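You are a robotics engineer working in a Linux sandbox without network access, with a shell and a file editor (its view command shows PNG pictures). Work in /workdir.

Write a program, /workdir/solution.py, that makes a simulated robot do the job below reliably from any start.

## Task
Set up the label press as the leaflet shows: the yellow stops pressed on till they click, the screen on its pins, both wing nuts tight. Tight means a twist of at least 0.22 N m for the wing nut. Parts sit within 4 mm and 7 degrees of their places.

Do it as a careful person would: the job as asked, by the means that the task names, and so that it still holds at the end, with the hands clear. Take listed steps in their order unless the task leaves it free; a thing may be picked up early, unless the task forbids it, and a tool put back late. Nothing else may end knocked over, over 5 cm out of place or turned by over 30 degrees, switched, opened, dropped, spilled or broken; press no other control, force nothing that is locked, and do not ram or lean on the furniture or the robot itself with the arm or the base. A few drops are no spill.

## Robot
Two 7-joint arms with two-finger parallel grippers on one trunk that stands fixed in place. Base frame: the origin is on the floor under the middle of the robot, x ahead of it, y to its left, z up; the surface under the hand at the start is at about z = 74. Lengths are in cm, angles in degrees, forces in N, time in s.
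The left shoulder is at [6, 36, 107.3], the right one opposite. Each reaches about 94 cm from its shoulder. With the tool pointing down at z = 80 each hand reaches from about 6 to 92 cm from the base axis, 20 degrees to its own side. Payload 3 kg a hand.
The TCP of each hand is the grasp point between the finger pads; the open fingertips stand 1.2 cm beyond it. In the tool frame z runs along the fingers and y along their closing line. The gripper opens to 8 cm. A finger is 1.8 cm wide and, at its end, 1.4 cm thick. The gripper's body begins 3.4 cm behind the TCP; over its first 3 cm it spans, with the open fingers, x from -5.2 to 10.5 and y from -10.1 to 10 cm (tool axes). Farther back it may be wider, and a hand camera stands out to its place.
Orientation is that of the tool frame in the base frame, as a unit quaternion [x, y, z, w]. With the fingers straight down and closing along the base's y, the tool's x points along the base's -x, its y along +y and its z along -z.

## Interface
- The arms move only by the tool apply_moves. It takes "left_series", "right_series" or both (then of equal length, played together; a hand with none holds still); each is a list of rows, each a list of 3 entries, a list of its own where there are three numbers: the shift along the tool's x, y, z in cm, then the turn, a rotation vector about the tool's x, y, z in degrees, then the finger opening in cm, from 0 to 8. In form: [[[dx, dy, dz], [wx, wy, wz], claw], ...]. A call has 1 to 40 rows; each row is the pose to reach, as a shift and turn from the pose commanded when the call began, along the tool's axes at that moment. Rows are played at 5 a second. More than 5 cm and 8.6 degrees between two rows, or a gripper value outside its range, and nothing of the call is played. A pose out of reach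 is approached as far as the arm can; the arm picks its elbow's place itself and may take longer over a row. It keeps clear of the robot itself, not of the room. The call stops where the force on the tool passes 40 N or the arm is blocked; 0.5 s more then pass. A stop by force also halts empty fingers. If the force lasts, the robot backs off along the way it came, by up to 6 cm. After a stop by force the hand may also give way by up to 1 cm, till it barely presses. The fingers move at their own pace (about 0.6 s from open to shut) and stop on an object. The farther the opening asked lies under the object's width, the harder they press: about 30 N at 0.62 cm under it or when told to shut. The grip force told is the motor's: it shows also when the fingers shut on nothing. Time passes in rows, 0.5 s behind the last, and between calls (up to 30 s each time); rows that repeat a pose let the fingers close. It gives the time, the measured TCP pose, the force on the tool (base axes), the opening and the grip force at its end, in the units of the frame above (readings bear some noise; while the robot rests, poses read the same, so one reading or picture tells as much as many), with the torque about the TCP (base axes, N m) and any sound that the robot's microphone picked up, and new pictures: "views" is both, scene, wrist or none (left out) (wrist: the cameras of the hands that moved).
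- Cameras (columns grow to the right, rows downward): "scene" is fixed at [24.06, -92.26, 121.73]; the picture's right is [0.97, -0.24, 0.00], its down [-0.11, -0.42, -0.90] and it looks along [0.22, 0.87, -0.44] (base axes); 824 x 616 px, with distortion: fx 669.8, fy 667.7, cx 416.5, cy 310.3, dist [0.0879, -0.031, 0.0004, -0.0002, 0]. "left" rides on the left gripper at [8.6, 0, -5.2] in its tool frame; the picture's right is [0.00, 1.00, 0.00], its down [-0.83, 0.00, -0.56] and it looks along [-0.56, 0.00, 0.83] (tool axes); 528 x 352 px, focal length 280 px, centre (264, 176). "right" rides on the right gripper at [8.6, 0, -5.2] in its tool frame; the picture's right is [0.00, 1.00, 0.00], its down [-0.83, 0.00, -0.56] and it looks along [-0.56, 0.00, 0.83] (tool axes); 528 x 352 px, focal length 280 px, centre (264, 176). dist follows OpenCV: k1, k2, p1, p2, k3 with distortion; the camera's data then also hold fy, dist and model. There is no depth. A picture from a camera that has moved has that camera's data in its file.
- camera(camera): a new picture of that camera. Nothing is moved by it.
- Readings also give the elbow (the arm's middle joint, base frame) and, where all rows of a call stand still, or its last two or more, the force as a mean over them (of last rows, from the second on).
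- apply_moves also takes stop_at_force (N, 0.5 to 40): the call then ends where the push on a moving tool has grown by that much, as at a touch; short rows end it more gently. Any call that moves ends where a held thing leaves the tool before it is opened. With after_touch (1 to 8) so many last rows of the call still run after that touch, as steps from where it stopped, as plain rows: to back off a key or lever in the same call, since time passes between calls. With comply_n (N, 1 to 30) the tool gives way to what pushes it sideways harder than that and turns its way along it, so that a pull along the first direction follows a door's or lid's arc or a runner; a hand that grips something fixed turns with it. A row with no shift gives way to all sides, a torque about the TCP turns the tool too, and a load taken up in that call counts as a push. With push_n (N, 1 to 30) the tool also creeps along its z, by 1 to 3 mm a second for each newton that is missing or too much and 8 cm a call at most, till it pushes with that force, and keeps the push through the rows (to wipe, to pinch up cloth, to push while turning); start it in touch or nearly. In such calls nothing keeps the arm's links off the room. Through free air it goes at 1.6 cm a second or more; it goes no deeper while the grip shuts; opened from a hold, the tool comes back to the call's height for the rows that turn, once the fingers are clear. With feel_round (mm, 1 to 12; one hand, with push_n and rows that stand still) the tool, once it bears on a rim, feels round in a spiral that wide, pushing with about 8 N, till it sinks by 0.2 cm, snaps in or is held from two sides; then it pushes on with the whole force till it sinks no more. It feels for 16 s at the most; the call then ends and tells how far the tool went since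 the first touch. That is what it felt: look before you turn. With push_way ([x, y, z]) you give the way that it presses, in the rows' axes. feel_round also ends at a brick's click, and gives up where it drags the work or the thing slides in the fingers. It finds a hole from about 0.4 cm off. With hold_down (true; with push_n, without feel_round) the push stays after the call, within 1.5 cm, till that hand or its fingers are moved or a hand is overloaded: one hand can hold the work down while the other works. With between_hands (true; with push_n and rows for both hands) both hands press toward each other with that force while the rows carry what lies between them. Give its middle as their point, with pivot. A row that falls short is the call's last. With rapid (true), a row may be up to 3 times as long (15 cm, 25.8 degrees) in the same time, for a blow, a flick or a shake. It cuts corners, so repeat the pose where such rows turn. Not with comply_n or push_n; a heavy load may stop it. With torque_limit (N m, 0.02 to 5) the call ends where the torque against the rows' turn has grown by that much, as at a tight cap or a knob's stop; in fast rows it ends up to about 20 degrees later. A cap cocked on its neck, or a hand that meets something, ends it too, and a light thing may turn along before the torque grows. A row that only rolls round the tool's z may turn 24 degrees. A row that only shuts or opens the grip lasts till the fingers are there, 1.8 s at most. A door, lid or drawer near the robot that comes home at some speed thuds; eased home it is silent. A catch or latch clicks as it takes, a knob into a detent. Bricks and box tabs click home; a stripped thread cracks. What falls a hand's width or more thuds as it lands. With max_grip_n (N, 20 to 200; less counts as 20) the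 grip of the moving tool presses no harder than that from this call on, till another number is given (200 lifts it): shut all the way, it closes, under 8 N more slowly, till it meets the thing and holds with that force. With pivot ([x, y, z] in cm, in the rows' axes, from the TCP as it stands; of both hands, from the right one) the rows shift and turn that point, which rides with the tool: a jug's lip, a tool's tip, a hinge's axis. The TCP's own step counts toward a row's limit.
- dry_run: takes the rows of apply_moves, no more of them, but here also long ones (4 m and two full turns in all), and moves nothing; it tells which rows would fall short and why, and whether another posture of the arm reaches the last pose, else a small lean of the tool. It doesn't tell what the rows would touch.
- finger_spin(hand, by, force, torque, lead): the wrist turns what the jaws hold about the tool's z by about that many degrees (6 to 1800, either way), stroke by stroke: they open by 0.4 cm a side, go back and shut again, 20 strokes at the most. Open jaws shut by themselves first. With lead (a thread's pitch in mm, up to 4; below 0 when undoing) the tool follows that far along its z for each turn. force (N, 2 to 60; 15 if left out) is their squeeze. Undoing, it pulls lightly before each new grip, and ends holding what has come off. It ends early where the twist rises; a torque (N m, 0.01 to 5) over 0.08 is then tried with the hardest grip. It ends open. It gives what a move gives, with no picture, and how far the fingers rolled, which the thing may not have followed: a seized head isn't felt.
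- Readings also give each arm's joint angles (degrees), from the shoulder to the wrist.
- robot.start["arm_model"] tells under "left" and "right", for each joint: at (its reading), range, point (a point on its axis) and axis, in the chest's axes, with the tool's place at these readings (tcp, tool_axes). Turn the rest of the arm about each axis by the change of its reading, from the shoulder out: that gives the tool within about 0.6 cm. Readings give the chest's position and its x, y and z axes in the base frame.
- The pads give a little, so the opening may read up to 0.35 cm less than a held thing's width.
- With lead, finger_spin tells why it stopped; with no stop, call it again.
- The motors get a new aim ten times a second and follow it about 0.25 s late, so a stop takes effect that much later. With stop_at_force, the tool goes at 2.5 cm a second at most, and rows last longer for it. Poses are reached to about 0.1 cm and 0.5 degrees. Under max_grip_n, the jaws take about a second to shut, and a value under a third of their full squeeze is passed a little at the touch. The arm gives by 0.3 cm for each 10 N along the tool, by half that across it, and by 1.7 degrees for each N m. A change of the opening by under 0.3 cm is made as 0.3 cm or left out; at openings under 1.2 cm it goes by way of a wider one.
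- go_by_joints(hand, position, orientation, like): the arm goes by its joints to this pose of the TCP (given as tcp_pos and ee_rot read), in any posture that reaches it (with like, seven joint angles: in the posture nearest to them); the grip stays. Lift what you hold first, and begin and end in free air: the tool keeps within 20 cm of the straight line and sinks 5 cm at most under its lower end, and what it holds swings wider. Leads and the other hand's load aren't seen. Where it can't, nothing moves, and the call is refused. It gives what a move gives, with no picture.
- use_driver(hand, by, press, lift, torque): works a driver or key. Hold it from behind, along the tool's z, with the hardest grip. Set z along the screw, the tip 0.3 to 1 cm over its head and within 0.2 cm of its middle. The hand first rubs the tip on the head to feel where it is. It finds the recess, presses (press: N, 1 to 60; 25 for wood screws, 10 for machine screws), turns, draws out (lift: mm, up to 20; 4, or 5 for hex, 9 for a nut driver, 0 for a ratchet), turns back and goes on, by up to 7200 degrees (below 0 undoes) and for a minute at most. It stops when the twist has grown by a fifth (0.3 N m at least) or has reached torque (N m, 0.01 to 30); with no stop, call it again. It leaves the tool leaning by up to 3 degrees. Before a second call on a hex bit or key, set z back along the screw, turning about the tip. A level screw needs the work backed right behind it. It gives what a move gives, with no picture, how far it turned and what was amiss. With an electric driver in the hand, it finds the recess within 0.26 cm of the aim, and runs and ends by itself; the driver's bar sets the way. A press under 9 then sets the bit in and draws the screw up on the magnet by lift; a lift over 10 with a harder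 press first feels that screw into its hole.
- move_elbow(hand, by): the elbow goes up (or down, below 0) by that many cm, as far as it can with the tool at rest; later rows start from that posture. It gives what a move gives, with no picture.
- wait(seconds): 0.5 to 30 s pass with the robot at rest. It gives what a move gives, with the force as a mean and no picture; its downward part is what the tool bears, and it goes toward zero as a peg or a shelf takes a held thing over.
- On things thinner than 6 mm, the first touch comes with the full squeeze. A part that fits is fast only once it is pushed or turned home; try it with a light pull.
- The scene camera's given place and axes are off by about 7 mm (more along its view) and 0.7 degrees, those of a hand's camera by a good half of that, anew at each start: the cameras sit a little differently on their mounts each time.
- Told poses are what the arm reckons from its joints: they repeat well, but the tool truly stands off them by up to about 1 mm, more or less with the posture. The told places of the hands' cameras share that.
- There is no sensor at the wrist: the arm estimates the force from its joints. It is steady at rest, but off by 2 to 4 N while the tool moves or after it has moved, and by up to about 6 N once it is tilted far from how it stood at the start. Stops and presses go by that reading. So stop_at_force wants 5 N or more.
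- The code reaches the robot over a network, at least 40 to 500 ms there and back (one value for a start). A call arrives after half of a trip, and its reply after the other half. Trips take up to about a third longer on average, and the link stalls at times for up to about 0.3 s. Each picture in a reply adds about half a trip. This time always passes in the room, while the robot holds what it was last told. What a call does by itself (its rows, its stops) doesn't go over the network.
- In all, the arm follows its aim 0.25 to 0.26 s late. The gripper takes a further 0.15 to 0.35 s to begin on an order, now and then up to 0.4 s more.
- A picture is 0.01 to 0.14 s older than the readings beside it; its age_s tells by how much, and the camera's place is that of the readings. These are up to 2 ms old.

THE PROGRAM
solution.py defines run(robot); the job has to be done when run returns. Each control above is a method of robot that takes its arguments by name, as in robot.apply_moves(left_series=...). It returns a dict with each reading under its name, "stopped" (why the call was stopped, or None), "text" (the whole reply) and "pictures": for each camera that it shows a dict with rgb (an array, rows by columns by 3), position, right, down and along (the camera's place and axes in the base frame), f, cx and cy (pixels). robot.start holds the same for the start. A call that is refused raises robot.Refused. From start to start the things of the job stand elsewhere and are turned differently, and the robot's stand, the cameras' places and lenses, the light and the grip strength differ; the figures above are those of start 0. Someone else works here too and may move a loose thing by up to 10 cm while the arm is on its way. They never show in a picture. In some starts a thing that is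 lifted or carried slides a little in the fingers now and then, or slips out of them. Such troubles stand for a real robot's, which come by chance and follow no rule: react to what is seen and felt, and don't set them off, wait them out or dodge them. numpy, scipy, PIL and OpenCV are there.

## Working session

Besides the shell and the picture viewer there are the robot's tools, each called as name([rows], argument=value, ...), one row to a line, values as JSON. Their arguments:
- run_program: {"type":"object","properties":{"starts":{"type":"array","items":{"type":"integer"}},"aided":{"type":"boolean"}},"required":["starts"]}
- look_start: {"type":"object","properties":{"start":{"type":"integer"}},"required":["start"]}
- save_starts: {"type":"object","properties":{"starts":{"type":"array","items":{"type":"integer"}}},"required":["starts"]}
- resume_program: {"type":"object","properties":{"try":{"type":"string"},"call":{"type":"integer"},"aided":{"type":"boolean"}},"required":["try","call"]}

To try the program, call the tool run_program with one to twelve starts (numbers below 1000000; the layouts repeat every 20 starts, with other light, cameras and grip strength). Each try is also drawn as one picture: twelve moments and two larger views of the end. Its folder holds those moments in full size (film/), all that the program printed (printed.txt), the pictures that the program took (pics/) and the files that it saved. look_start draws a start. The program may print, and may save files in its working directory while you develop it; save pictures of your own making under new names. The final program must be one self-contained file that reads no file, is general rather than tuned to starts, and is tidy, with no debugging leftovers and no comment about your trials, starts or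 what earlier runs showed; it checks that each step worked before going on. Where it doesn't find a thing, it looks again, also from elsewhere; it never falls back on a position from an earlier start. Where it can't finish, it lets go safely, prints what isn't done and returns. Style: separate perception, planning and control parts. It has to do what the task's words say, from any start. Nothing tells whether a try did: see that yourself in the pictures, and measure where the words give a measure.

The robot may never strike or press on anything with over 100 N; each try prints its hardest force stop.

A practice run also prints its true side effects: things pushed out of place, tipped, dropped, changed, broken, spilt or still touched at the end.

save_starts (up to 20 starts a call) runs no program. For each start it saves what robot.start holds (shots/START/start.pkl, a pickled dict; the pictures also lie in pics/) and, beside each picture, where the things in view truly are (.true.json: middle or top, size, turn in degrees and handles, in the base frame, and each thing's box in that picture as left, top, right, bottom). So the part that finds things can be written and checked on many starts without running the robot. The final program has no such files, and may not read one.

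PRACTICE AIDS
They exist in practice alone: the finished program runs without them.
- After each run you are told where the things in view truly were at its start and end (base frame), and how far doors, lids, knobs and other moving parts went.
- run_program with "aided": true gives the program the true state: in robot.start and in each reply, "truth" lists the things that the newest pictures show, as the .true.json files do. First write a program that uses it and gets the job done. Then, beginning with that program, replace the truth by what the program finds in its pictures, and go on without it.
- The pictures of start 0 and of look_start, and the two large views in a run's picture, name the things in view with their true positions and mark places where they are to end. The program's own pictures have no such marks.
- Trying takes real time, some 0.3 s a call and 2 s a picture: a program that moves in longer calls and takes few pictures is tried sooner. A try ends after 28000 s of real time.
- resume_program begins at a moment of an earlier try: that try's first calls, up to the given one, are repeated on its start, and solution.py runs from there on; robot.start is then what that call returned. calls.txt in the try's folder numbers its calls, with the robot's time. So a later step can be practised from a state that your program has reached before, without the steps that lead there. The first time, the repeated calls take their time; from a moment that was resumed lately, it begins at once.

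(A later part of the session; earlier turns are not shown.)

```bash
cd /workdir; cat src/52_job.py src/58_run.py src/35_scene.py
```

```text
class Workplace:
    """Both arms, of which one works while the other waits aside, and what they have seen."""

    SURVEY = [(40, 56, 22), (64, 54, 15), (64, 32, 15), (40, 32, 22), (40, 8, 22), (64, 8, 15)]
    TOUR = [(0, 25, 2, 26), (-45, -5, 0, 22), (40, 0, 3, 24), (90, 0, 12, 22), (125, 25, 4, 24), (170, 0, 3, 22)]
    GLANCES = [(0, (20, 8, -4)), (80, (-8, 4, 16)), (-80, (-8, 4, 16)), (150, (8, 20, -4)), (-20, (-8, 4))]
    NOOKS = [(0, 0), (17, 0)]
    SWINGS = (0, 20, -20)

    def __init__(self, robot):
        self.arms = [Arm(robot, "left"), Arm(robot, "right")]
        self.scene, self.working, self.overlooks = None, None, 0

    def by_readiness(self):
        return sorted(self.arms, key=lambda arm: arm is not self.working)

    def go(self, arm, goal, load=None):
        """Brings the tool to a pose over all that is in the way."""
        if self.working is not arm:
            self.park()
            self.working = arm
        if self.scene is None:
            return arm.move(goal)
        relief = Relief(self.scene, load and load.thing)
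        bodies, clearance = ([(load.thing.kind.shape, load.pose)], 2.0) if load else ([], 3.0)
        for last_try in (False, True):
            if arm.cramped():
                arm.unwind()
            try:
                return arm.travel(route(arm.kinematics, relief, arm.pose, goal, arm.opening, bodies, clearance))
            except Setback:
                if last_try or not arm.cramped():
                    raise

    def park(self):
        arm = self.working
        if arm is not None:
            self.go(arm, tool_pose((42, 58 * arm.outward, 103)))
            self.working = None

    def look_from(self, arm, pose):
        """A picture from a pose, in a list that is empty if the arm does not get there."""
        try:
            self.go(arm, pose)
        except Setback:
            return []
        return [arm.look()]

    def overlook(self):
        """Pictures of the whole table, at other angles than the last time."""
        yaw = self.SWINGS[self.overlooks % len(self.SWINGS)]
        self.overlooks += 1
        views = [view for arm in self.by_readiness() for x, y, pitch in self.SURVEY
                 for view in self.look_from(arm, tool_pose((x, y * arm.outward, 102.5), yaw, pitch))]
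        if {view.camera for view in views} != {arm.camera for arm in self.arms}:
            raise Setback("an arm cannot look over the table")
        return views

    def tour(self, arm, press, swing):
        """Pictures of the press from many sides."""
        views = []
        for yaw, pitch, ahead, distance in self.TOUR:
            poses = [viewing_pose(carry(press, (ahead, aside * arm.outward, 2)), distance, swing - arm.outward * yaw, pitch * share)
                     for aside in (0, 4, 8, 12) for share in (1, 0.4, 0)]
            poses = [pose for pose, room in zip(poses, arm.kinematics.postures(poses)[1]) if room > 8]
            views += self.look_from(arm, poses[0]) if poses else []
        return views

    def find_press(self):
        """The press's rough pose, and the pictures that it was found in."""
        views = []
        for _ in self.SWINGS:
            views += self.overlook()
            for arm in self.arms:
                arm.camera.table_colour = table_colour([view for view in views if view.camera is arm.camera])
            found = Chart(views, (20, -45), (100, 45), 0.5).find(PRESSES.stances[0].patches, TABLE, np.arange(-45, 46, 3), 20)
            if found:
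                return found[0][1], views
        raise Setback("the press is not in sight")

    def adjust(self, arm):
        """Corrects an arm's camera by the press. Gives the press's pose as that arm reckons it."""
        views = []
        for swing in self.SWINGS:
            views += self.tour(arm, self.scene.press, swing)
            pose = calibrate(arm.camera, views, self.scene.press)
            if pose is not None:
                return pose
            arm.camera.correction = np.eye(4)
        raise Setback("the pictures of the press do not agree")

    def get_to_know(self):
        """Finds the press, corrects both cameras by it, and finds all the rest."""
        for arm in self.arms:
            self.working = arm
            arm.move(at_height(arm.pose, 104))
            self.park()
        press, views = self.find_press()
        self.scene = Scene(press)
        self.scene.survey(views)
        sightings = {arm: self.adjust(arm) for arm in self.by_readiness()}
        mean = sum(sightings.values()) / 2
        self.scene = Scene(flat_pose(*mean[:2, 3], TABLE, heading(mean[:, 0])))
        for arm, pose in sightings.items():
            arm.rebase(self.scene.press[:3, 3] - pose[:3, 3])
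        self.scene.survey([view.renewed() for view in views])

    def look_at(self, target, yaws, distance, pitches):
        """A picture of a point, in a list that is empty if no arm gets there."""
        choice = vantage(self.scene, self.by_readiness(), target, yaws, distance, pitches)
        return self.look_from(*choice) if choice else []

    def look_near(self, kind, around):
        """Looks for a missing thing near a point, from more sides and closer till it is clearly seen. True if it is there."""
        views, thing, target, distance = [], None, around, 31
        for yaw, pitches in self.GLANCES:
            views += self.look_at(target, yaw + np.array([0, 20, -20, 40, -40]), distance, pitches)
            thing = self.scene.search(kind, views, around, 16) if len(views) > 1 else None
            if thing and thing.quality > Scene.CLEAR and len(views) > 2 * thing.askew:
                break
            target, distance = (thing.middle, 17 + kind.shape.radius) if thing and thing.quality > Scene.SURE else (around, 31)
        return self.scene.add(thing, views)

    def find_again(self, kind, around=None):
        """Looks for a missing thing near a point, then all over the table, and then on and behind the press."""
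        if around is not None and self.look_near(kind, around):
            return
        self.scene.survey(self.overlook())
        for x, y in self.NOOKS:
            if not self.scene.missing(kind) or self.look_near(kind, carry(self.scene.press, (x, y, 2))):
                return

    def inspect(self, thing):
        """Looks at a stop's end, to tell which way its hole points. True if that is the other way than was thought."""
        axis = thing.pose[:3, 2]
        yaws = [heading(axis) + back + aside for aside in (0, 20, -20, 40, -40) for back in (0, 180)]
        views = self.look_at(thing.middle, yaws, 19, (-8, 4) if abs(axis[2]) < 0.5 else (20, 8))
        if views:
            self.recheck(thing, views)
        return axis @ thing.pose[:3, 2] < 0

    def recheck(self, thing, views):
        """Brings a loose thing's pose up to date."""
        others = self.scene.bodies(thing)
        seen = settle(views, thing, others, 0.5 + 0.15 * thing.kind.shape.radius)
        if seen.quality < Scene.SURE:
            raise Lost(thing)
        thing.pose, thing.quality = seen.pose, seen.quality
        orient(thing, views, others)

    def confirm(self, part):
        """True if a part is seen where it was put: from where the hand is, or else from either side."""
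        def shown(views):
            pose, quality = fit_pose(views, part.kind.shape, part.pose, freedom(0.2, 0.2), self.scene.bodies(part), (5, 3, 2, 2))
            return quality > 0.42 and np.linalg.norm(pose[:3, 3] - part.pose[:3, 3]) < 0.5

        return shown([self.working.look()]) or any(
            shown(self.look_at(part.middle, yaw + np.array([0, 30, -30]), 16 + part.kind.shape.radius, (10, 0))) for yaw in (60, -60))


def run(robot):
    place, fitter, left = Workplace(robot), None, list(SEATS)
    try:
        place.get_to_know()
        fitter = Fitter(place)
        while left:
            fitter.install(left[0])
            left.pop(0)
        print("The press is set up.")
    except TROUBLES as setback:
        print(f"Stopped, as {setback}. Not done: {', '.join(seat.kind.name for seat in left)}.")
    for _ in range(3):
        with suppress(*TROUBLES):
            if fitter and fitter.load:
                fitter.put_away()
            place.park()


# ---- The whole table ----

def hole_evidence(views, shape, pose, blockers):
    """Above 0 where the views show the shape's holes, below 0 where they show none in their places."""
    total = 0.0
    for view, (x, y, z, radius) in itertools.product(views, shape.rims):
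        eye = view.pose[:3, 3]
        way = carry(inverse(pose), eye) - (x, y, z)
        facing = unit(way)[2] * np.sign(z - shape.middle[2])
        points = carry(pose, np.c_[np.vstack([circle(0.45 * radius, 8), circle(1.45 * radius, 8)]) + (x, y), np.full(16, z)])
        pixels, depths = view.project(points)
        if facing < 0.25 or not view.shows(pixels, depths, 2).all():
            continue
        if any(other.hides(carry(inverse(place), points), carry(inverse(place), eye)).any()
               for other, place in [(fingers(view.opening, 0.1), view.tool), *blockers]):
            continue
        light = np.log(ndimage.map_coordinates(view.rgb[..., 1].astype(np.float32), pixels.T[::-1], order=1) + 6)
        darkness = np.median(light[8:]) - light[:8].mean()
        total += (30 * facing / np.linalg.norm(way)) ** 2 * np.clip(darkness / 0.1 - 1, -1, 2)
    return total


def orient(thing, views, blockers):
    """Turns a thing round where its holes show at the other end."""
    shape, reverse = thing.kind.shape, thing.kind.reverse
    if reverse is not None:
        thing.certainty += hole_evidence(views, shape, thing.pose, blockers) - hole_evidence(views, shape, thing.pose @ reverse, blockers)
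        if thing.certainty < 0:
            thing.pose, thing.certainty = thing.pose @ reverse, -thing.certainty


class Scene:
    """The press, the table round it and the things on both."""

    ORDER = (LEAFLETS, SCREENS, BARS, TRAYS, WASHERS, BLOCKS, PLATENS, POTS, SQUEEGEES, WEIGHTS, RESTS, STOPS, NUTS)
    LEVELS = (0.4, 1.5, 2.6, 3.7, 4.7, 5.8, 6.8)
    SURE, CLEAR = 0.3, 0.55

    def __init__(self, press):
        self.press, self.things, self.clutter = press, [], []
        self.low, self.high = press[:2, 3] - (26, 68), press[:2, 3] + (52, 68)
        self.edge = rectangle(*zip(self.low, self.high))
        self.bare = np.zeros((0, 2))

    def forget(self, thing):
        self.things = [other for other in self.things if other is not thing]

    def rule_out(self, spot):
        """Notes that something unknown stands on the table here."""
        self.bare = self.bare[np.linalg.norm(self.bare - spot[:2], axis=1) > 10]

    def bodies(self, *left_out):
        return [(PRESS, self.press)] + [thing.body for thing in self.things if thing not in left_out]

    def loose(self, kind):
        return [thing for thing in self.things if thing.kind is kind and not thing.seat]

    def occupant(self, seat):
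        return next((thing for thing in self.things if thing.seat is seat), None)

    def neighbours(self, thing, reach):
        """The loose parts near a thing, the nearest first."""
        gaps = {other: np.linalg.norm(other.middle - thing.middle) - other.kind.shape.radius
                for other in self.things if other is not thing and other.kind.grips and not other.seat}
        return [other for other in sorted(gaps, key=gaps.get) if gaps[other] < reach]

    def missing(self, kind):
        return kind.count - sum(thing.kind is kind for thing in self.things)

    def margin(self, point):
        """How far a point lies inside the table's edge."""
        return cv2.pointPolygonTest(self.edge.astype(np.float32), (float(point[0]), float(point[1])), True)

    def read_table(self, views):
        """The table's edge, and the points on it that have bare table all round."""
        chart = Chart(views, self.low, self.high, 0.5)
        bare = (chart.layer("table", TABLE)[0] > 0.6).astype(np.uint8)
        labels = ndimage.label(cv2.morphologyEx(bare, cv2.MORPH_OPEN, np.ones((5, 5))))[0]
        table = labels == np.bincount(labels[labels > 0]).argmax()
        self.edge = cv2.convexHull(chart.points[table].astype(np.float32))[:, 0]
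        table = cv2.morphologyEx(bare, cv2.MORPH_CLOSE, np.ones((7, 7)))
        self.bare = chart.points[::4, ::4][cv2.distanceTransform(table, cv2.DIST_L2, 3)[::4, ::4] * chart.cell > 3]

    def read_clutter(self, views):
        """Whatever else stands on the table, and all that lies beyond what was seen of it, as tall blocks."""
        chart = Chart(views, self.low, self.high, 0.5, self.bodies())
        filled = np.minimum(*[cv2.GaussianBlur(chart.layer("other", TABLE + height)[0], (0, 0), 2) for height in (0, 1)]) > 0.55
        chart.keep_within(self.edge, 1)
        filled = cv2.morphologyEx(np.uint8(filled & chart.allowed), cv2.MORPH_OPEN, np.ones((5, 7)))
        outlines = cv2.findContours(cv2.dilate(filled, np.ones((5, 5))), cv2.RETR_EXTERNAL, cv2.CHAIN_APPROX_SIMPLE)[0]
        polygons = [cv2.convexHull(outline)[:, 0] * chart.cell + self.low for outline in outlines]
        polygons.append(rectangle((self.edge[:, 0].max() - 2, self.high[0] + 1), (self.low[1], self.high[1])))
        self.clutter = [(Shape([Prism(polygon, 0, 13)]), shift(z=TABLE)) for polygon in polygons]

    def chart(self, kind, views, low, high, blockers):
        chart = Chart(views, low, high, 0.5 if kind.shape.radius > 4 else 0.25, blockers)
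        chart.keep_within(self.edge, kind.shape.radius / 4)
        return chart

    def on_table(self, kind, views, low, high):
        """Things of this kind that the views show on the table or the tray and that are not known yet, the likeliest first."""
        beneath = [thing for thing in self.things if (thing.kind, kind) in ((BARS, TRAYS), (TRAYS, WASHERS), (TRAYS, BARS))]
        chart = self.chart(kind, views, low, high, self.bodies(*beneath))
        found = find_things(chart, kind, [TABLE + height for height in kind.supports], self.bodies(), self.missing(kind))
        for thing in found:
            if kind is WASHERS and beneath and not thing.askew:
                thing.pose[:3, :3] = beneath[0].pose[:3, :3]
        return [thing for thing in found if all(shape.distance(carry(inverse(pose), thing.middle)) > 0 for shape, pose in self.bodies(*beneath))]

    def on_others(self, kind, views, low, high):
        """Fits of a thing of this kind that has fallen onto the press or another part."""
        guesses = []
        for level in TABLE + np.array(self.LEVELS):
            higher = [(Shape([solid]), pose) for shape, pose in self.bodies() for solid in shape.solids
                      if shape is kind.shape or carry(pose, solid.corners)[:, 2].max() > level + 0.7]
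            guesses += [guess for guess in likely_poses(self.chart(kind, views, low, high, higher), kind, level, 3)
                        if gap_to(self.bodies(), kind, guess[1]) < 1.2]
        found = [settle_freely(views_of(views, carry(pose, kind.shape.middle), 4), kind, pose, self.bodies())
                 for _, pose in sorted(guesses, key=lambda guess: -guess[0])[:12]]
        found.sort(key=lambda thing: -thing.quality)
        return found + [tumble(views, thing, self.bodies()) for thing in found[:2] if found[0].quality < self.CLEAR]

    def search(self, kind, views, around, reach):
        """The likeliest thing of this kind near a point, or None."""
        window = around[:2] - reach, around[:2] + reach
        found = self.on_table(kind, views, *window)
        if not found or found[0].quality < self.CLEAR:
            found += self.on_others(kind, views, *window)
        return max(found, key=lambda thing: thing.quality - 0.1 * thing.askew, default=None)

    def add(self, thing, views):
        """True if the thing was seen well enough to count on it."""
        if thing and thing.quality > self.SURE and self.missing(thing.kind):
            orient(thing, views, self.bodies())
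            self.things.append(thing)
        return thing in self.things

    def survey(self, views):
        """Finds everything anew that is not yet fitted."""
        self.things = [thing for thing in self.things if thing.seat]
        self.read_table(views)
        for kind in self.ORDER:
            for thing in self.on_table(kind, views, self.low, self.high) if self.missing(kind) else []:
                self.add(thing, views)
        self.read_clutter(views)
```

```bash
cd /workdir; cat src/33_things.py src/32_detection.py src/30_perception.py
```

```text
@dataclass(eq=False)
class Thing:
    kind: Kind
    pose: np.ndarray
    quality: float = 0.0
    certainty: float = 0.0
    seat: Seat = None
    askew: bool = False

    @property
    def body(self):
        return self.kind.shape, self.pose

    @property
    def middle(self):
        return carry(self.pose, self.kind.shape.middle)

    @property
    def rolls(self):
        """The poses to which it may roll, the level one first."""
        roll = wrap(heading(self.pose[2]), 180)
        if self.askew or not self.kind.rock or abs(self.pose[2, 2]) > 0.2 or abs(roll) > 1.5 * self.kind.rock:
            return [self.pose]
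        return [self.pose @ turn(z=roll + angle) for angle in (0, self.kind.rock, -self.kind.rock)]

    @property
    def level(self):
        return self.rolls[0]


def come_to_rest(kind, pose, support):
    """The pose that a thing takes when it is let go at this one."""
    ups = [twin[:3, :3] @ stance.pose[2, :3] for stance in kind.stances for twin in kind.turns]
    up = pose[:3, :3] @ max(ups, key=lambda up: pose[2, :3] @ up)
    pose = twisted(pose, np.r_[0, 0, 0, np.degrees(np.cross(up, UP))])
    return shift(z=support - kind.shape.bottom(pose)) @ pose


def views_of(views, point, count):
    """The views that show this point most finely."""
    ranked = []
    for view in views:
        pixel, depth = view.project(point)
        if view.shows(pixel, depth, 8) and not view.finger_cover[int(pixel[1]), int(pixel[0])]:
            ranked.append((np.linalg.norm(point - view.pose[:3, 3]), view))
    return [view for _, view in sorted(ranked, key=lambda entry: entry[0])[:count]]


def colour_share(views, kind, pose, blockers):
    """How much of the thing's outline is filled with its colour."""
    shown = total = 0.0
    for view in views:
        inside = view.cover(kind.shape, pose) & ~view.finger_cover
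        for shape, place in blockers:
            if inside.any() and shape.hides(carry(inverse(place) @ pose, [kind.shape.middle]), carry(inverse(place), view.pose[:3, 3]))[0]:
                inside &= ~view.cover(shape, place)
        shown, total = shown + view.masks[kind.colour][inside].sum(dtype=float), total + inside.sum()
    return shown / max(total, 1)


def settle(views, thing, blockers, slack):
    """The thing, shifted and turned on its support to fit the views."""
    kind, spin, options = thing.kind, thing.kind.spin(thing.pose), []
    for guess in thing.rolls:
        guess = search_pose(views, kind.shape, guess, freedom(slack, slack, yaw=spin), blockers)
        pose, quality = fit_pose(views, kind.shape, guess, freedom(0.3, 0.3, yaw=spin), blockers, (3, 2, 2))
        options.append(replace(thing, pose=pose, quality=quality * min(1.0, 1.25 * colour_share(views, kind, pose, blockers))))
    return max(options, key=lambda option: option.quality)


def gap_to(bodies, kind, pose):
    """How far a thing at this pose hangs over the table and these bodies; below 0 where it would sink into them."""
    skin = carry(pose, kind.skin)
    return min([skin[:, 2].min() - TABLE] + [shape.distance(carry(inverse(place), skin)).min() for shape, place in bodies
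                                             if np.linalg.norm(carry(place, shape.middle) - skin[0]) < shape.radius + 2 * kind.shape.radius])


def settle_freely(views, kind, pose, blockers):
    """A thing that may lean on anything, fitted to the views."""
    slack, spin = 0.5 + 0.08 * kind.shape.radius, min(12.0, 40 / kind.shape.radius)
    pose = search_pose(views, kind.shape, pose, freedom(slack, slack, slack), blockers)
    pose, quality = fit_pose(views, kind.shape, pose, freedom(0.4, 0.4, 0.4, spin, spin), blockers, (7, 5, 4, 3, 2, 2))
    if quality > 0.2:
        quality *= min(1.0, 1.25 * colour_share(views, kind, pose, blockers)) * ramp(abs(gap_to(blockers, kind, pose)), 0.7, 0.25)
    return Thing(kind, pose, quality, askew=True)


def tumble(views, thing, blockers):
    """The best fit of a thing, tried at leans all round its pose."""
    views, centre = views_of(views, thing.middle, 4), shift(*thing.middle)
    leans = np.vstack([circle(12.0, 6), circle(28.0, 10)])
    return max((settle_freely(views, thing.kind, centre @ turn(*lean) @ inverse(centre) @ thing.pose, blockers) for lean in leans),
               key=lambda option: option.quality)


def likely_poses(chart, kind, support, count):
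    """Where the chart has this kind's colours, for each of its stances: (score, pose)."""
    for stance in kind.stances:
        yaws = np.arange(-stance.span / 2, stance.span / 2, min(20, 60 // kind.shape.radius)) if stance.span else [0]
        for score, place in chart.find(stance.patches, support, yaws, 0.9 * kind.shape.radius, count):
            yield score, place @ stance.pose


def find_things(chart, kind, supports, blockers, count):
    """What the chart offers of this kind, the likeliest first. One that fits badly may be leaning on something."""
    found = []
    for score, pose in itertools.chain(*[likely_poses(chart, kind, support, count + 2) for support in supports]):
        thing = settle(views_of(chart.views, carry(pose, kind.shape.middle), 4), Thing(kind, pose), blockers, chart.cell + 0.15)
        thing.quality *= np.sqrt(min(1.0, 1.25 * score))
        found.append(thing)
    best = []
    for thing in sorted(found, key=lambda thing: -thing.quality):
        if all(np.linalg.norm(thing.middle - other.middle) > 0.9 * kind.shape.radius for other in best):
            best.append(thing)
    for rank, thing in enumerate(best[:count]):
        if kind.grips and thing.quality < (0.65 if kind.shape.radius > 4 else 0.3):
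            leaning_thing = tumble(chart.views, thing, blockers)
            if leaning_thing.quality > max(0.5, thing.quality + 0.15):
                best[rank] = leaning_thing
    return best


# ---- Colours ----

def table_colour(views):
    """The table's colour for one camera, as the logarithms of red / green, blue / green and green."""
    pixels = np.vstack([view.tints[::4, ::4][~view.finger_cover[::4, ::4]] for view in views])
    blueness = pixels[:, 1] - pixels[:, 0]
    pixels = pixels[(blueness > 0.03) & (blueness < 0.6) & (pixels[:, 0] < 0.03) & (pixels[:, 1] > -0.02) & (pixels[:, 2] > 4)]
    return np.median(pixels, axis=0)


def ramp(values, start, end):
    return np.clip((values - start) / (end - start), 0, 1)


def colour_masks(view):
    """How surely each pixel has each of the colours that matter."""
    red, blue, light = np.moveaxis(view.tints - view.camera.table_colour.astype(np.float32), 2, 0)
    warmth = red - blue
    table = ramp(np.abs(warmth), 0.16, 0.08) * ramp(np.abs(red + blue), 0.16, 0.08) * ramp(light, -1.1, -0.8)
    yellow = ramp(blue + 1.3 * red, -0.2, -0.36) * ramp(blue, -0.45, -0.65) * ramp(red, -0.05, 0.05)
    glare = ramp(view.rgb[..., 0].astype(np.float32), 238, 250)
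    glint = np.maximum(ramp(light, 0.2, 0.35), glare) * ramp(warmth, 0.1, 0.2) * ramp(red, 0.3, 0.22)
    return {
        "table": table,
        "other": 1 - table,
        "red": ramp(red + 0.8 * blue, 0.25, 0.4) * ramp(red, 0.35, 0.5),
        "wood": ramp(blue, -0.25, -0.35) * ramp(red + 0.12 * glare, 0.15, 0.25) * ramp(red + 0.8 * blue, 0.4, 0.25) * (1 - yellow),
        "yellow": yellow,
        "brass": np.maximum(yellow, glint),
        "green": ramp(red, -0.2, -0.35) * ramp(blue, 0.1, 0.0),
        "pale": ramp(warmth, 0.06, 0.12) * ramp(warmth, 0.62, 0.5) * ramp(light, -0.7, -0.4) * ramp(red, -0.05, 0.0),
        "dark": np.maximum(ramp(light, -0.6, -0.9), ramp(red, 0.02, 0.07) * ramp(light, 0.0, -0.25))
                * ramp(warmth, 0.4, 0.27) * ramp(red, -0.2, -0.1),
    }


# ---- Finding things in a chart of the table ----

class Chart:
    """Views laid over each other on a grid, as seen from above."""

    def __init__(self, views, low, high, cell, blockers=()):
        self.views, self.low, self.cell = views, np.array(low, float), cell
        self.weights = [view.weight * ~np.any([view.finger_cover] + [view.cover(*blocker) for blocker in blockers], axis=0)
                        for view in views]
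        self.size = np.ceil((np.array(high) - low) / cell).astype(int)
        self.points = self.low + cell * np.dstack(np.meshgrid(*map(np.arange, self.size)))
        self.layers = {}
        self.allowed = np.ones(self.size[::-1], bool)

    def keep_within(self, polygon, margin):
        inside = cv2.fillConvexPoly(np.zeros(self.allowed.shape, np.uint8), np.int32((polygon - self.low) / self.cell), 1)
        self.allowed = cv2.distanceTransform(inside, cv2.DIST_L2, 3) * self.cell > margin

    def lay(self, view, image, height):
        """A picture as it falls on the level plane at this height."""
        back = inverse(view.pose)
        lens = np.array([[view.focal, 0, view.centre[0]], [0, view.focal, view.centre[1]], [0, 0, 1]])
        plane = np.c_[back[:3, :2] * self.cell, carry(back, (*self.low, height))]
        return cv2.warpPerspective(image.astype(np.float32), lens @ plane, tuple(self.size),
                                   flags=cv2.INTER_LINEAR | cv2.WARP_INVERSE_MAP)

    def layer(self, colour, height):
        """The share of the views that show this colour at each cell, and how well the cell is seen."""
        if (colour, height) not in self.layers:
            seen = sum(self.lay(view, weight, height) for view, weight in zip(self.views, self.weights))
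            shown = sum(self.lay(view, weight * view.masks[colour], height) for view, weight in zip(self.views, self.weights))
            self.layers[colour, height] = shown / (seen + 1e-3), seen
        return self.layers[colour, height]

    def stencil(self, patch, yaw):
        """A patch's inside and the halo round it."""
        corners = patch.polygon @ turn(z=yaw)[:2, :2].T / self.cell
        half = int(np.abs(corners).max() + patch.halo / self.cell) + 2
        inside = np.zeros((2 * half + 1,) * 2, np.uint8)
        cv2.fillPoly(inside, [np.round((corners + half) * 16).astype(np.int32)], 1, shift=4)
        gap = cv2.distanceTransform(1 - inside, cv2.DIST_L2, 3) * self.cell
        return inside.astype(np.float32), ((gap > 0.4 * patch.halo) & (gap <= patch.halo)).astype(np.float32)

    def score(self, patches, support, yaw):
        total = 0.0
        for patch in patches:
            layer = self.layer(patch.colour, support + patch.height)[0]
            inside, halo = self.stencil(patch, yaw)
            total = total + cv2.filter2D(layer, -1, inside / inside.sum() - halo / max(1, halo.sum()), borderType=cv2.BORDER_CONSTANT)
        return total / len(patches)

    def find(self, patches, support, yaws, spacing, count=6, least=0.3):
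        """The best places for a thing with these patches: (score, pose)."""
        scores = np.array([self.score(patches, support, yaw) for yaw in yaws])
        best, found = scores.max(0) * self.allowed, []
        while len(found) < count and best.max() > least:
            cell = np.unravel_index(best.argmax(), best.shape)
            found.append((best[cell], flat_pose(*self.points[cell], support, yaws[scores[(slice(None), *cell)].argmax()])))
            best[np.linalg.norm(self.points - self.points[cell], axis=2) < spacing] = 0
        return found

# ======================================================================================
# Perception
# ======================================================================================

class Camera:
    """What has been learnt about a hand's camera at this start."""

    def __init__(self):
        self.correction = np.eye(4)
        self.bias = np.eye(4)
        self.table_colour = None


class View:
    """A picture from a hand's camera."""

    def __init__(self, picture, camera, opening):
        self.picture, self.camera, self.opening, self.load = picture, camera, opening, []
        self.rgb = np.asarray(picture["rgb"])
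        self.size = np.array(self.rgb.shape[1::-1])
        self.focal = picture["f"]
        self.centre = np.array([picture["cx"], picture["cy"]]) - 0.5
        self.told = shift(*picture["position"])
        self.told[:3, :3] = Rotation.from_matrix(np.c_[picture["right"], picture["down"], picture["along"]]).as_matrix()

    def renewed(self):
        """The same picture, for use after its camera was corrected."""
        return View(self.picture, self.camera, self.opening)

    @cached_property
    def contrast(self):
        root = np.sqrt(self.rgb.astype(np.float32) + 8)
        return cv2.GaussianBlur(2 * root - root.mean(2, keepdims=True), (0, 0), 0.6)

    @property
    def tints(self):
        red, green, blue = np.moveaxis(np.log(cv2.GaussianBlur(self.rgb.astype(np.float32), (0, 0), 0.7) + 6), 2, 0)
        return np.dstack([red - green, blue - green, green])

    @cached_property
    def masks(self):
        return {colour: mask.astype(np.float16) for colour, mask in colour_masks(self).items()}

    @cached_property
    def rays(self):
        """The way in which each pixel looks."""
        pixels = np.dstack(np.meshgrid(*map(np.arange, self.size)))
        return (np.dstack([(pixels - self.centre) / self.focal, np.ones(pixels.shape[:2])]) @ self.pose[:3, :3].T).astype(np.float32)

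    @cached_property
    def weight(self):
        """How finely each pixel shows the table: 1 from 30 cm."""
        nearness = np.maximum(-self.rays[..., 2], 0) * 30 / (self.pose[2, 3] - TABLE)
        return nearness ** 2 * (nearness > 0.4)

    @property
    def pose(self):
        return self.camera.bias @ self.told @ self.camera.correction

    @property
    def tool(self):
        return self.camera.bias @ self.told @ inverse(MOUNT)

    def project(self, points):
        """The pixels of these points, and their depths."""
        local = carry(inverse(self.pose), points)
        return self.centre + self.focal * local[..., :2] / np.maximum(local[..., 2:], 0.1), local[..., 2]

    def shows(self, pixels, depths, border=0):
        return (depths > 2) & (pixels >= border).all(-1) & (pixels <= self.size - 1 - border).all(-1)

    def cover(self, shape, pose):
        """The pixels that a shape fills."""
        mask = np.zeros(self.rgb.shape[:2], np.uint8)
        for solid in shape.solids:
            pixels, depths = self.project(carry(pose, solid.corners))
            if depths.min() < 1 < depths.max():
                pixels, depths = self.project(carry(pose, solid.outline(solid.corners[0], 0.5)[:, :3]))
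            pixels = pixels[depths > 1]
            if len(pixels) > 2:
                cv2.fillConvexPoly(mask, cv2.convexHull(np.round(pixels * 8).astype(np.int32)), 1, shift=3)
        return mask > 0

    @cached_property
    def finger_cover(self):
        return self.cover(fingers(self.opening, 0.25), self.tool)


# ---- Fitting a shape to the edges in pictures ----

class EdgeScan:
    """The picture's contrast across each visible edge point of a shape."""

    STEP = 0.5

    def __init__(self, view, shape, pose, reach, blockers):
        eye = view.pose[:3, 3]
        own_eye = carry(inverse(pose), eye)
        outline = shape.outline(own_eye)
        points = carry(pose, outline[:, :3])
        pixels, depths = view.project(points)
        tangents = view.project(points + 0.01 * outline[:, 3:] @ pose[:3, :3].T)[0] - pixels
        keep = view.shows(pixels, depths, 4) & (np.linalg.norm(tangents, axis=1) * depths > 0.0025 * view.focal)
        load = [body for body in view.load if body[0] is not shape]
        for other, other_pose in [(shape, pose), (fingers(view.opening, 0.08), view.tool), *load, *blockers]:
            back = inverse(other_pose)
            if keep.any():
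                keep[keep] = ~other.hides(carry(back, points[keep]), carry(back, eye))
        self.count = int(keep.sum())
        if not self.count:
            return
        points, pixels, depths, tangents = points[keep], pixels[keep], depths[keep], unit(tangents[keep])
        normals = np.c_[-tangents[:, 1], tangents[:, 0]]
        slope = np.c_[normals * view.focal, -(normals * (pixels - view.centre)).sum(1)] / depths[:, None]
        slope = slope @ view.pose[:3, :3].T
        self.jacobian = np.c_[slope, np.radians(np.cross(points - pose[:3, 3], slope))]
        offsets = np.arange(-reach - 1, reach + 1.01, self.STEP)
        lanes = []
        for lane in (-1, 0, 1):
            grid = ((pixels + lane * tangents)[:, None] + offsets[:, None] * normals[:, None]).astype(np.float32)
            lanes.append(cv2.remap(view.contrast, grid[..., 0], grid[..., 1], cv2.INTER_CUBIC, None, cv2.BORDER_REPLICATE))
        profile = sum(lanes) / 3
        self.offsets = offsets[1:-1]
        self.across = np.linalg.norm(profile[:, 2:] - profile[:, :-2], axis=2)
        self.along = np.linalg.norm(lanes[2] - lanes[0], axis=2)[:, 1:-1] / 2

    def votes(self, twists):
        """How well the edges would be met after each of these small moves."""
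        response = np.sqrt(np.clip((self.across - self.along - 0.15) / 2.5, 0, 1))
        response = ndimage.gaussian_filter1d(response, 1.5, axis=1)
        columns = np.round((twists @ self.jacobian.T - self.offsets[0]) / self.STEP).astype(int)
        return response[np.arange(self.count), np.clip(columns, 0, len(self.offsets) - 1)].sum(1)

    def matches(self):
        """For each point: the offset of the likeliest edge, and how clear that edge is."""
        strength = self.across
        peaks = (strength[:, 1:-1] >= strength[:, 2:]) & (strength[:, 1:-1] > strength[:, :-2])
        merit = peaks * strength[:, 1:-1] * np.exp(-0.5 * (self.offsets[1:-1] / (0.6 * self.offsets[-2])) ** 2)
        rows, best = np.arange(self.count), merit.argmax(1) + 1
        before, peak, after = strength[rows, best - 1], strength[rows, best], strength[rows, best + 1]
        nudge = np.clip(0.5 * (before - after) / np.minimum(before - 2 * peak + after, -1e-6), -1, 1)
        clarity = np.clip((peak - 0.5 * self.along[rows, best] - 0.3) / 1.2, 0, 1) * peaks.any(1)
        return self.offsets[best] + self.STEP * nudge, clarity


def twisted(pose, twist):
    """The pose after a shift and a turn about its own origin, both along the base's axes."""
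    result = turn(*twist[3:]) @ pose
    result[:3, 3] = pose[:3, 3] + twist[:3]
    return result


def freedom(x=0.0, y=0.0, z=0.0, tilt=0.0, yaw=0.0):
    """The ways in which a fit may move, each as far as is to be expected."""
    ways = np.diag([x, y, z, tilt, tilt, yaw])
    return ways[ways.any(1)]


def scan_edges(views, shape, pose, reach, blockers):
    scans = [EdgeScan(view, shape, pose, reach, blockers) for view in views]
    return [scan for scan in scans if scan.count]


def search_pose(views, shape, pose, ways, blockers=()):
    """The best pose on a grid that spans up to three ways."""
    scans = scan_edges(views, shape, pose, 2, blockers)
    if not scans:
        return pose
    spans = np.max([np.abs(scan.jacobian @ ways.T).max(0) for scan in scans], axis=0)
    axes = [np.linspace(-1, 1, 2 * int(np.clip(span / 1.3, 1, 10)) + 1) for span in spans]
    steps = np.array(list(itertools.product(*axes)))
    scans = scan_edges(views, shape, pose, int(min(np.linalg.norm(spans), 50)) + 3, blockers)
    votes = sum(scan.votes(steps @ ways) for scan in scans) * (1 - 0.03 * (steps ** 2).sum(1))
    return twisted(pose, steps[votes.argmax()] @ ways)


def fit_pose(views, shape, pose, ways, blockers=(), reaches=(4, 3, 2, 2)):
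    """The pose that puts the shape's edges on those in the pictures, and the share of them that were met."""
    total, quality = np.zeros(len(ways)), 0.0
    for reach in reaches:
        scans = scan_edges(views, shape, pose, reach, blockers)
        if sum(scan.count for scan in scans) < 8:
            return pose, 0.0
        jacobian = np.vstack([scan.jacobian for scan in scans]) @ ways.T
        offsets, clarity = np.hstack([scan.matches() for scan in scans])
        step = np.zeros(len(ways))
        for _ in range(8):
            weights = clarity / (1 + ((offsets - jacobian @ step) / (0.3 * reach)) ** 2) ** 2
            normal = jacobian.T @ (jacobian * weights[:, None]) + np.eye(len(ways))
            step = np.linalg.solve(normal, jacobian.T @ (weights * offsets) - total)
        total += step
        pose = twisted(pose, step @ ways)
        quality = np.mean((np.abs(offsets - jacobian @ step) < 1) * np.minimum(1, 2 * clarity))
    return pose, float(quality)
```

```bash
cd /workdir; cat src/42_planner.py
```

```text
# ---- Room for the hand ----

HAND_SKIN, WRIST_SKIN = HAND.skin(1.05), WRIST.skin(3.0)
BALL = unit(np.array([way for way in itertools.product((-1, -0.4, 0.4, 1), (-1, -0.4, 0.4, 1), (-1, 0))]))


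@lru_cache(None)
def finger_skin(opening):
    return fingers(opening).skin(0.45)


def spread_over(poses, points):
    """The same points carried by each of many poses."""
    return points @ poses[:, :3, :3].transpose(0, 2, 1) + poses[:, None, :3, 3]


class Relief:
    """The heights of all that stands on the table, widened by several margins."""

    CELL = 0.15
    MARGINS = (0.15, 0.45, 0.9, 1.5)
    COSTS = (12.0, 4.0, 1.0, 0.0)

    def __init__(self, scene, *left_out):
        self.low = scene.low
        self.size = ((scene.high - scene.low) / self.CELL).astype(int)
        heights = np.full(self.size, TABLE, np.float32)
        for shape, pose in scene.bodies(*left_out) + scene.clutter:
            for solid in shape.solids:
                self.add(heights, solid, pose)
        sizes = [2 * round(margin / self.CELL) + 1 for margin in self.MARGINS]
        self.levels = [cv2.dilate(heights, cv2.getStructuringElement(cv2.MORPH_ELLIPSE, (size, size))) for size in sizes]

    def cells(self, points):
        return np.clip(((points[..., :2] - self.low) / self.CELL + 0.5).astype(int), 0, self.size - 1)

    def add(self, heights, solid, pose):
        corners = self.cells(carry(pose, solid.corners))
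        window = tuple(slice(low, high + 1) for low, high in zip(corners.min(0), corners.max(0)))
        points = self.low + self.CELL * np.moveaxis(np.mgrid[window], 0, 2)
        normals = solid.normals @ pose[:3, :3].T
        rise = np.where(np.abs(normals[:, 2]) < 1e-6, 1e-6, normals[:, 2])
        crossings = (solid.offsets + normals @ pose[:3, 3] - points @ normals[:, :2].T) / rise
        top, bottom = crossings[..., rise > 0].min(2), crossings[..., rise < 0].max(2)
        heights[window] = np.maximum(heights[window], np.where(top >= bottom, top, TABLE))

    def gaps(self, points, levels=slice(None)):
        """For each margin, the least height of each set of points over what lies under them."""
        cells = self.cells(points) @ (self.size[1], 1)
        return np.array([(points[..., 2] - level.take(cells)).min(-1) for level in self.levels[levels]])

    def crowding(self, tools, openings):
        """What it costs to come down to each of these poses: nothing in the open, endless where the hand would strike."""
        body = self.gaps(spread_over(tools, HAND_SKIN), slice(1, None)) > 0.15
        body = body[[0, 0, 1, 2]] & (self.gaps(spread_over(tools, WRIST_SKIN), slice(3, None)) > 0.7)
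        clear = [body & (self.gaps(spread_over(tools, finger_skin(round(opening, 1)))) > -0.03) for opening in openings]
        return np.where(clear, np.array(self.COSTS)[:, None], np.inf).min(1)

    def safe_height(self, tools, opening, load=()):
        """The least height at which all these poses pass over everything."""
        points = [finger_skin(round(opening, 1))[::4], HAND_SKIN, WRIST_SKIN] + [carry(pose, shape.skin(1.0)) for shape, pose in load]
        tools = np.array(tools)
        return (tools[:, 2, 3] - self.gaps(spread_over(tools, np.vstack(points)), slice(3, None))[0]).max()


def strain(kinematics, relief, tools):
    """What it costs the arm to stand at each of these poses. It is loth to stretch, and to reach across the trunk."""
    joints, room = kinematics.postures(np.vstack([tools, shift(z=7) @ tools]))
    links, room = kinematics.links(joints[:len(tools)]), room.reshape(2, -1).min(0)
    elbow, wrist = [spread_over(links[:, joint], kinematics.points[joint][None]) for joint in (3, 5)]
    centres = np.concatenate([spread_over(tools, np.array([[0, 0, -20.0]])), wrist, 0.7 * wrist + 0.3 * elbow], axis=1)
    clear = relief.gaps((centres[:, :, None] + 6.5 * BALL).reshape(len(tools), -1, 3), slice(3, None))[0] > 1
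    stretch = np.linalg.norm(tools[:, :2, 3] - kinematics.shoulder[:2], axis=1) - 70
    across = -np.sign(kinematics.shoulder[1]) * np.stack([tools[:, 1, 3], centres[:, 0, 1]]) - 16
    costs = np.maximum(0, 28 - room) ** 2 / 30 + 0.6 * np.maximum(0, stretch) + np.maximum(0, across.max(0)) ** 2 / 4
    return np.where(clear & (room > 3), costs, np.inf)


# ---- Ways to bring a thing to its seat ----

@dataclass
class Hold:
    """An arm's grip on a thing at one place."""
    arm: object
    grip: Grip
    tool: np.ndarray
    opening: float
    cost: float


@dataclass
class Transfer:
    thing: Thing
    take: Hold
    give: Hold
    final: bool = False
    dragged: bool = False


def tool_poses(kind, pose, grip, giving):
    """The ways to make a grip on a thing at this pose, with the hand above it and the fingers side by side."""
    tools = pose @ kind.turns[:1 if grip.rough else None] @ grip.pose
    tipping = kind.tipping if giving and pose[2, 2] > 0.9 else 0.0
    tools = tools[tools[:, 2, 2] < -np.cos(np.radians(min(63 + tipping, 91)))]
    skew = np.abs(tools[:, 2, 1])
    return [eased(tool, grip, kind.shape, tipping) for tool in tools[skew < min(0.45, skew.min(initial=1) + 0.1)]]


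def eased(tool, grip, shape, tipping):
    """A slanted pose made more upright: a thing that is set down so tips onto its base by itself."""
    if not tipping or tool[2, 2] < -0.9:
        return tool
    pitch = split_turn(tool)[1][1]
    lean = tool @ turn(y=np.clip(np.clip(pitch, -27, 47) - pitch, -tipping, tipping))
    return shift(z=shape.bottom(tool @ inverse(grip.pose)) - shape.bottom(lean @ inverse(grip.pose))) @ lean


def rough_grips(thing):
    """Grips from above at any heading, also off the middle. The thing may turn in them, so they only serve to bring it into the open."""
    shape, grips = thing.kind.shape, []
    skin, tip = carry(thing.pose, thing.kind.skin), shift(z=FINGERTIP)
    low, high = skin[:, 2].min(), skin[:, 2].max()
    for yaw, pitch, aside in itertools.product(range(0, 360, 15), (0, 14, -14, 22, -22), np.linspace(-1.05, 1.05, 9)):
        height = max(low + 0.1, high - 1.4) + 0.9 * np.sin(np.radians(abs(pitch)))
        tool = flat_pose(*thing.middle[:2], height, yaw) @ tool_pose((aside * shape.radius, 0, 0), 0, pitch) @ inverse(tip)
        points = carry(inverse(tool), skin)
        depths = np.minimum(0.9 - np.abs(points[:, 0]), FINGERTIP - points[:, 2])
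        touched, held = points[depths > -0.1], points[depths > min(0.2, (high - low) / 4)]
        if len(held):
            first, last = touched[touched[:, 1].argmin()], touched[touched[:, 1].argmax()]
            width, skew = last[1] - first[1], abs(last[0] - first[0])
            cost = 12 * abs(aside) + 0.3 * abs(pitch) + (5 * skew + 25 * (width - np.ptp(held[:, 1]))) / max(width, 0.5)
            if 0.3 < width < 7 and cost < 32:
                grips.append(Grip(inverse(thing.pose) @ tool @ shift(y=(first[1] + last[1]) / 2), width, cost, rough=True))
    return grips


def least_costs(holds, further=lambda way: 0.0):
    """For each place, the cost of its best hold and of all that follows on that."""
    costs = {}
    for (place, *way), hold in holds.items():
        costs[place] = min(costs.get(place, np.inf), hold.cost + further(tuple(way)))
    return costs


class Planner:
    """Plans the moves of one thing. It may be set down on the way, to be turned over or to change hands."""

    TRANSFER_COST = 14.0
    SPARES, SPARE_COSTS = np.array([1.6, 0.8, 0.45]), np.array([0.0, 2.0, 8.0])

    def __init__(self, scene, arms, thing, failed=(), ignored=None):
        self.scene, self.arms, self.thing, self.kind, self.failed = scene, arms, thing, thing.kind, failed
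        self.relief = Relief(scene, thing, ignored)

    def holds(self, poses, grips, giving=False):
        """The best hold on the thing for each pose, arm and grip."""
        best = {}
        for number, grip in enumerate(grips):
            options = [(place, tool) for place, pose in enumerate(poses) for tool in tool_poses(self.kind, pose, grip, giving)]
            if not options:
                continue
            places, tools = map(np.array, zip(*options))
            openings = np.minimum(8, grip.width + self.SPARES)
            costs = self.relief.crowding(tools, openings) + self.SPARE_COSTS[:, None]
            free = np.isfinite(costs.min(0))
            if not free.any():
                continue
            places, tools, costs = places[free], tools[free], costs[:, free]
            for arm in self.arms:
                totals = costs.min(0) + grip.cost + strain(arm.kinematics, self.relief, tools) + self.mistrust(arm, tools)
                for index in np.argsort(-totals)[np.isinf(totals).sum():]:
                    opening = openings[costs[:, index].argmin()]
                    best[places[index], arm, number] = Hold(arm, grip, tools[index], opening, totals[index])
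        return best

    def mistrust(self, arm, tools):
        """Poses like those that went wrong cost more, and so does a camera that looks back at the robot."""
        costs = 0.3 * tools[:, 0, 0] + 0.3
        for hold in self.failed:
            near = np.linalg.norm(tools[:, :3, 3] - hold.tool[:3, 3], axis=1) < 2
            costs = costs + 15 * (hold.arm is arm) * near * (np.abs(tools - hold.tool)[:, :3, :3].max((1, 2)) < 0.4)
        return costs

    def spots(self, count, avoided=None):
        """Roomy places on the bare table, in easy reach, well apart and not far from the press."""
        points = self.scene.bare
        reach = np.array([np.linalg.norm(points - arm.kinematics.shoulder[:2], axis=1) for arm in self.arms])
        points = points[(np.abs(reach - 57) < 15).any(0)]
        taken = np.uint8(self.relief.levels[0] < TABLE + 0.05)
        room = cv2.distanceTransform(taken, cv2.DIST_L2, 3)[tuple(self.relief.cells(points).T)] * Relief.CELL
        room = np.minimum(room, [self.scene.margin(point) - 2 for point in points]) - self.kind.shape.radius
        merit = np.minimum(room, 5) - 0.07 * np.linalg.norm(points - self.scene.press[:2, 3], axis=1)
        merit = np.where(room > 1.2, merit - 0.04 * np.linalg.norm(points - self.thing.pose[:2, 3], axis=1), -np.inf)
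        if avoided is not None:
            merit[np.linalg.norm(points - avoided.middle[:2], axis=1) < 18] = -np.inf
        spots = []
        while len(spots) < count and np.isfinite(merit.max()):
            spots.append(points[merit.argmax()])
            merit[np.linalg.norm(points - spots[-1], axis=1) < 11] = -np.inf
        return spots

    def stations(self, count):
        """Poses at which the thing may be set down."""
        poses = []
        for spot, stance in itertools.product(self.spots(count), self.kind.stances):
            if stance.steady:
                yaws = range(0, 360, 30) if stance.span else [0]
                poses += [flat_pose(*spot, TABLE, yaw) @ stance.pose for yaw in yaws]
        return poses

    def toward(self, goal):
        """The next transfer on the cheapest way to the goal, or None."""
        start, finish = [self.holds([pose], self.kind.grips) for pose in (self.thing.level, goal)]
        for hold in finish.values():
            if hold.tool[2, 2] > -0.99:
                hold.cost += np.inf if self.kind is NUTS else 25 + 50 * (hold.tool[2, 2] > -0.9)
        if not start or not finish or self.thing.askew:
            return None
        least = min(hold.cost for hold in start.values()) + min(hold.cost for hold in finish.values())
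        for count, extra in ((0, 12), (2, 45), (8, np.inf)):
            cost, transfer = self.cheapest(start, finish, self.stations(count))
            if cost < least + extra:
                return transfer
        return None

    def cheapest(self, start, finish, stations):
        takes, gives = [self.holds(stations, self.kind.grips, giving) for giving in (False, True)]
        onward = {key[1:]: (hold.cost, hold, True) for key, hold in finish.items()}
        for _ in range(3):
            values = least_costs(takes, lambda way: onward.get(way, [np.inf])[0])
            for (place, *way), hold in gives.items():
                cost = hold.cost + self.TRANSFER_COST + values.get(place, np.inf)
                if cost < onward.get(tuple(way), [np.inf])[0]:
                    onward[tuple(way)] = cost, hold, False
        ways = [(hold.cost + onward[key[1:]][0], hold, *onward[key[1:]][1:]) for key, hold in start.items() if key[1:] in onward]
        cost, *transfer = min(ways, key=lambda way: way[0], default=[np.inf])
        return cost, Transfer(self.thing, *transfer) if transfer else None

    def takes(self):
        """Holds on the thing where it is, the best first; rough ones if there are no others."""
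        holds = self.holds([self.thing.level], self.kind.grips) or self.holds([self.thing.pose], rough_grips(self.thing))
        return sorted(holds.values(), key=lambda hold: hold.cost)

    def put_down(self, arm, grip, pose, avoided=None):
        """The best hold for setting the thing on a free spot, the same way up as at this pose and easy to take again; or None."""
        stance = pose if grip.rough else come_to_rest(self.kind, pose, 0.0)
        stance = shift(*-carry(stance, self.kind.shape.middle)[:2], -self.kind.shape.bottom(stance)) @ stance
        poses = [flat_pose(*spot, TABLE, yaw) @ stance for spot in self.spots(5, avoided) for yaw in range(0, 360, 30)]
        onward = least_costs(self.holds(poses, self.kind.grips))
        ways = [(hold.cost + onward.get(place, 100) + 0.03 * np.linalg.norm(hold.tool[:3, 3] - pose[:3, 3]), hold)
                for (place, *_), hold in self.holds(poses, [grip]).items() if hold.arm is arm]
        return min(ways, key=lambda way: way[0], default=(np.inf, None))[1]

    def aside(self, avoided=None):
        """A transfer to a free spot, or None."""
        for take in self.takes()[:8]:
            give = self.put_down(take.arm, take.grip, self.thing.pose, avoided)
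            if give:
                return Transfer(self.thing, take, give)
        return None


def drawn_back(tool, distance=3.0):
    """A pose from which the fingers come in at a flatter angle than they lean at."""
    return shift(*-distance * unit(tool[:3, 2] * (2.5, 2.5, 1))) @ tool


class Dragger(Planner):
    """Plans to draw a thing that cannot be lifted into the open: pinched, or under a fingertip. The fingers may reach under things."""

    CELL = 0.3

    def __init__(self, *arguments):
        super().__init__(*arguments)
        self.low = np.r_[self.thing.middle[:2] - 18, TABLE - 1]
        grid = self.low + self.CELL * np.moveaxis(np.mgrid[:120, :120, :60], 0, 3)
        self.room = grid[..., 2] - TABLE
        for shape, pose in self.scene.bodies(self.thing) + self.scene.clutter:
            near = np.linalg.norm(grid - carry(pose, shape.middle), axis=3) < shape.radius + 1
            if near.any():
                self.room[near] = np.minimum(self.room[near], shape.distance(carry(inverse(pose), grid[near])))

    def clearance(self, poses, points):
        cells = (spread_over(poses, points) - self.low) / self.CELL
        return ndimage.map_coordinates(self.room, np.moveaxis(cells, 2, 0), order=1, cval=1.0).min(1)

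    def tightness(self, tools, opening):
        """What it costs the hand to be at each of these poses."""
        tips = self.clearance(shift(z=0.15) @ tools, finger_skin(round(opening, 1)))
        gaps = np.minimum(tips, self.clearance(tools, HAND_SKIN) - 0.25)
        return np.where(gaps > 0.12, 12 * np.maximum(0, 0.6 - gaps), np.inf)

    def ways(self):
        """Level shifts toward the open. Each costs by how hard the thing is to take, or how hemmed in, after it."""
        skin, moves = self.kind.skin, []
        least = self.clearance(self.thing.pose[None], skin)[0] - 0.15
        for way, length in itertools.product(circle(1.0, 16), (1.2, 2.5, 4.5, 6.5)):
            if self.clearance(np.array([shift(*way * part) @ self.thing.pose for part in spread(0, length, 0.4)]), skin).min() > least:
                moves.append(shift(*way * length))
        costs = least_costs(self.holds([move @ self.thing.level for move in moves], self.kind.grips))
        walls = cv2.GaussianBlur(np.maximum(self.relief.levels[0] - self.thing.middle[2], 0), (0, 0), 2 / Relief.CELL)
        now, *later = [walls[tuple(self.relief.cells(carry(move, self.thing.middle)))] for move in [np.eye(4)] + moves]
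        return [(move, min(costs.get(place, np.inf), 30 + 10 * later[place]))
                for place, move in enumerate(moves) if place in costs or later[place] < now]

    def touches(self):
        """Holds without a grip: a fingertip's end lies on the thing."""
        skin = carry(self.thing.pose, self.kind.skin)
        for yaw, pitch, roll in itertools.product(range(0, 360, 15), (0, 20, -20), (0, 20, -20, 35, -35)):
            depths = skin @ tool_pose((0, 0, 0), yaw, pitch, roll)[:3, 2]
            top = skin[depths < depths.min() + 0.15]
            tool = tool_pose(top[np.linalg.norm(top - top.mean(0), axis=1).argmin()], yaw, pitch, roll)
            for (opening, y), x in itertools.product([(0.0, 0.6), (0.0, -0.6), (8.0, 4.5), (8.0, -4.5)], (0, 0.5, -0.5)):
                yield Hold(None, None, tool @ shift(x, y, -FINGERTIP), opening, 25 + 0.4 * np.hypot(pitch, roll) + 6 * abs(x))

    def pinches(self):
        for grip in rough_grips(self.thing):
            yield Hold(None, grip, self.thing.pose @ grip.pose, min(8.0, grip.width + 0.7), grip.cost)

    def passable(self, hold, move):
        """True if the hand can come in, make the move and leave again."""
        path = path_between(hold.tool, move @ hold.tool, step=0.8)
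        path += [drawn_back(hold.tool, back) for back in (1, 2)] + [shift(z=up) @ drawn_back(hold.tool) for up in (0, 1, 2, 3, 5)]
        path += [shift(z=up) @ drawn_back(move @ hold.tool, 1.0) for up in (0, 1, 2, 3, 5)]
        path = np.array(path)
        return np.isfinite(self.tightness(path, hold.opening)).all() and self.relief.gaps(spread_over(path, WRIST_SKIN))[1].min() > 0.7

    def plan(self):
        """The best drag, or None. Under a fingertip, a thing that can roll follows only along its axis."""
        holds = [replace(hold, cost=hold.cost + self.tightness(hold.tool[None], hold.opening)[0])
                 for hold in itertools.chain(self.pinches(), self.touches())]
        holds = sorted((hold for hold in holds if np.isfinite(hold.cost)), key=lambda hold: hold.cost)[:120]
        axis = self.thing.pose[:3, 2] * (self.kind.twins > 2 and abs(self.thing.pose[2, 2]) < 0.5)
        options, ways, tools = [], self.ways(), np.array([hold.tool for hold in holds])
        for arm in self.arms if holds else []:
            for hold, cost in zip(holds, strain(arm.kinematics, self.relief, tools) + self.mistrust(arm, tools)):
                for move, after in ways if np.isfinite(cost) else []:
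                    rolling = (hold.grip is None) * abs(np.cross(unit(move[:3, 3]), axis)[2])
                    options.append((hold.cost + cost + after + 90 * rolling, replace(hold, arm=arm), move))
        for _, hold, move in sorted(options, key=lambda option: option[0]):
            if self.passable(hold, move):
                return Transfer(self.thing, hold, replace(hold, tool=move @ hold.tool), dragged=True)
        return None


def next_transfer(scene, arms, things, goal, failed):
    """What to move so that one of these things gets to the goal: itself if it can be, else what is in its way."""
    for choose in (lambda planner: planner.toward(goal), Planner.aside):
        for thing in things:
            transfer = choose(Planner(scene, arms, thing, failed))
            if transfer:
                return transfer
    for thing in things:
        for other in [] if Planner(scene, arms, thing, failed).takes() else scene.neighbours(thing, 14):
            if Planner(scene, arms, thing, failed, other).takes():
                transfer = Planner(scene, arms, other, failed).aside(thing)
                if transfer:
                    return transfer
    return next(filter(None, (Dragger(scene, arms, thing, failed).plan() for thing in things)), None)
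```

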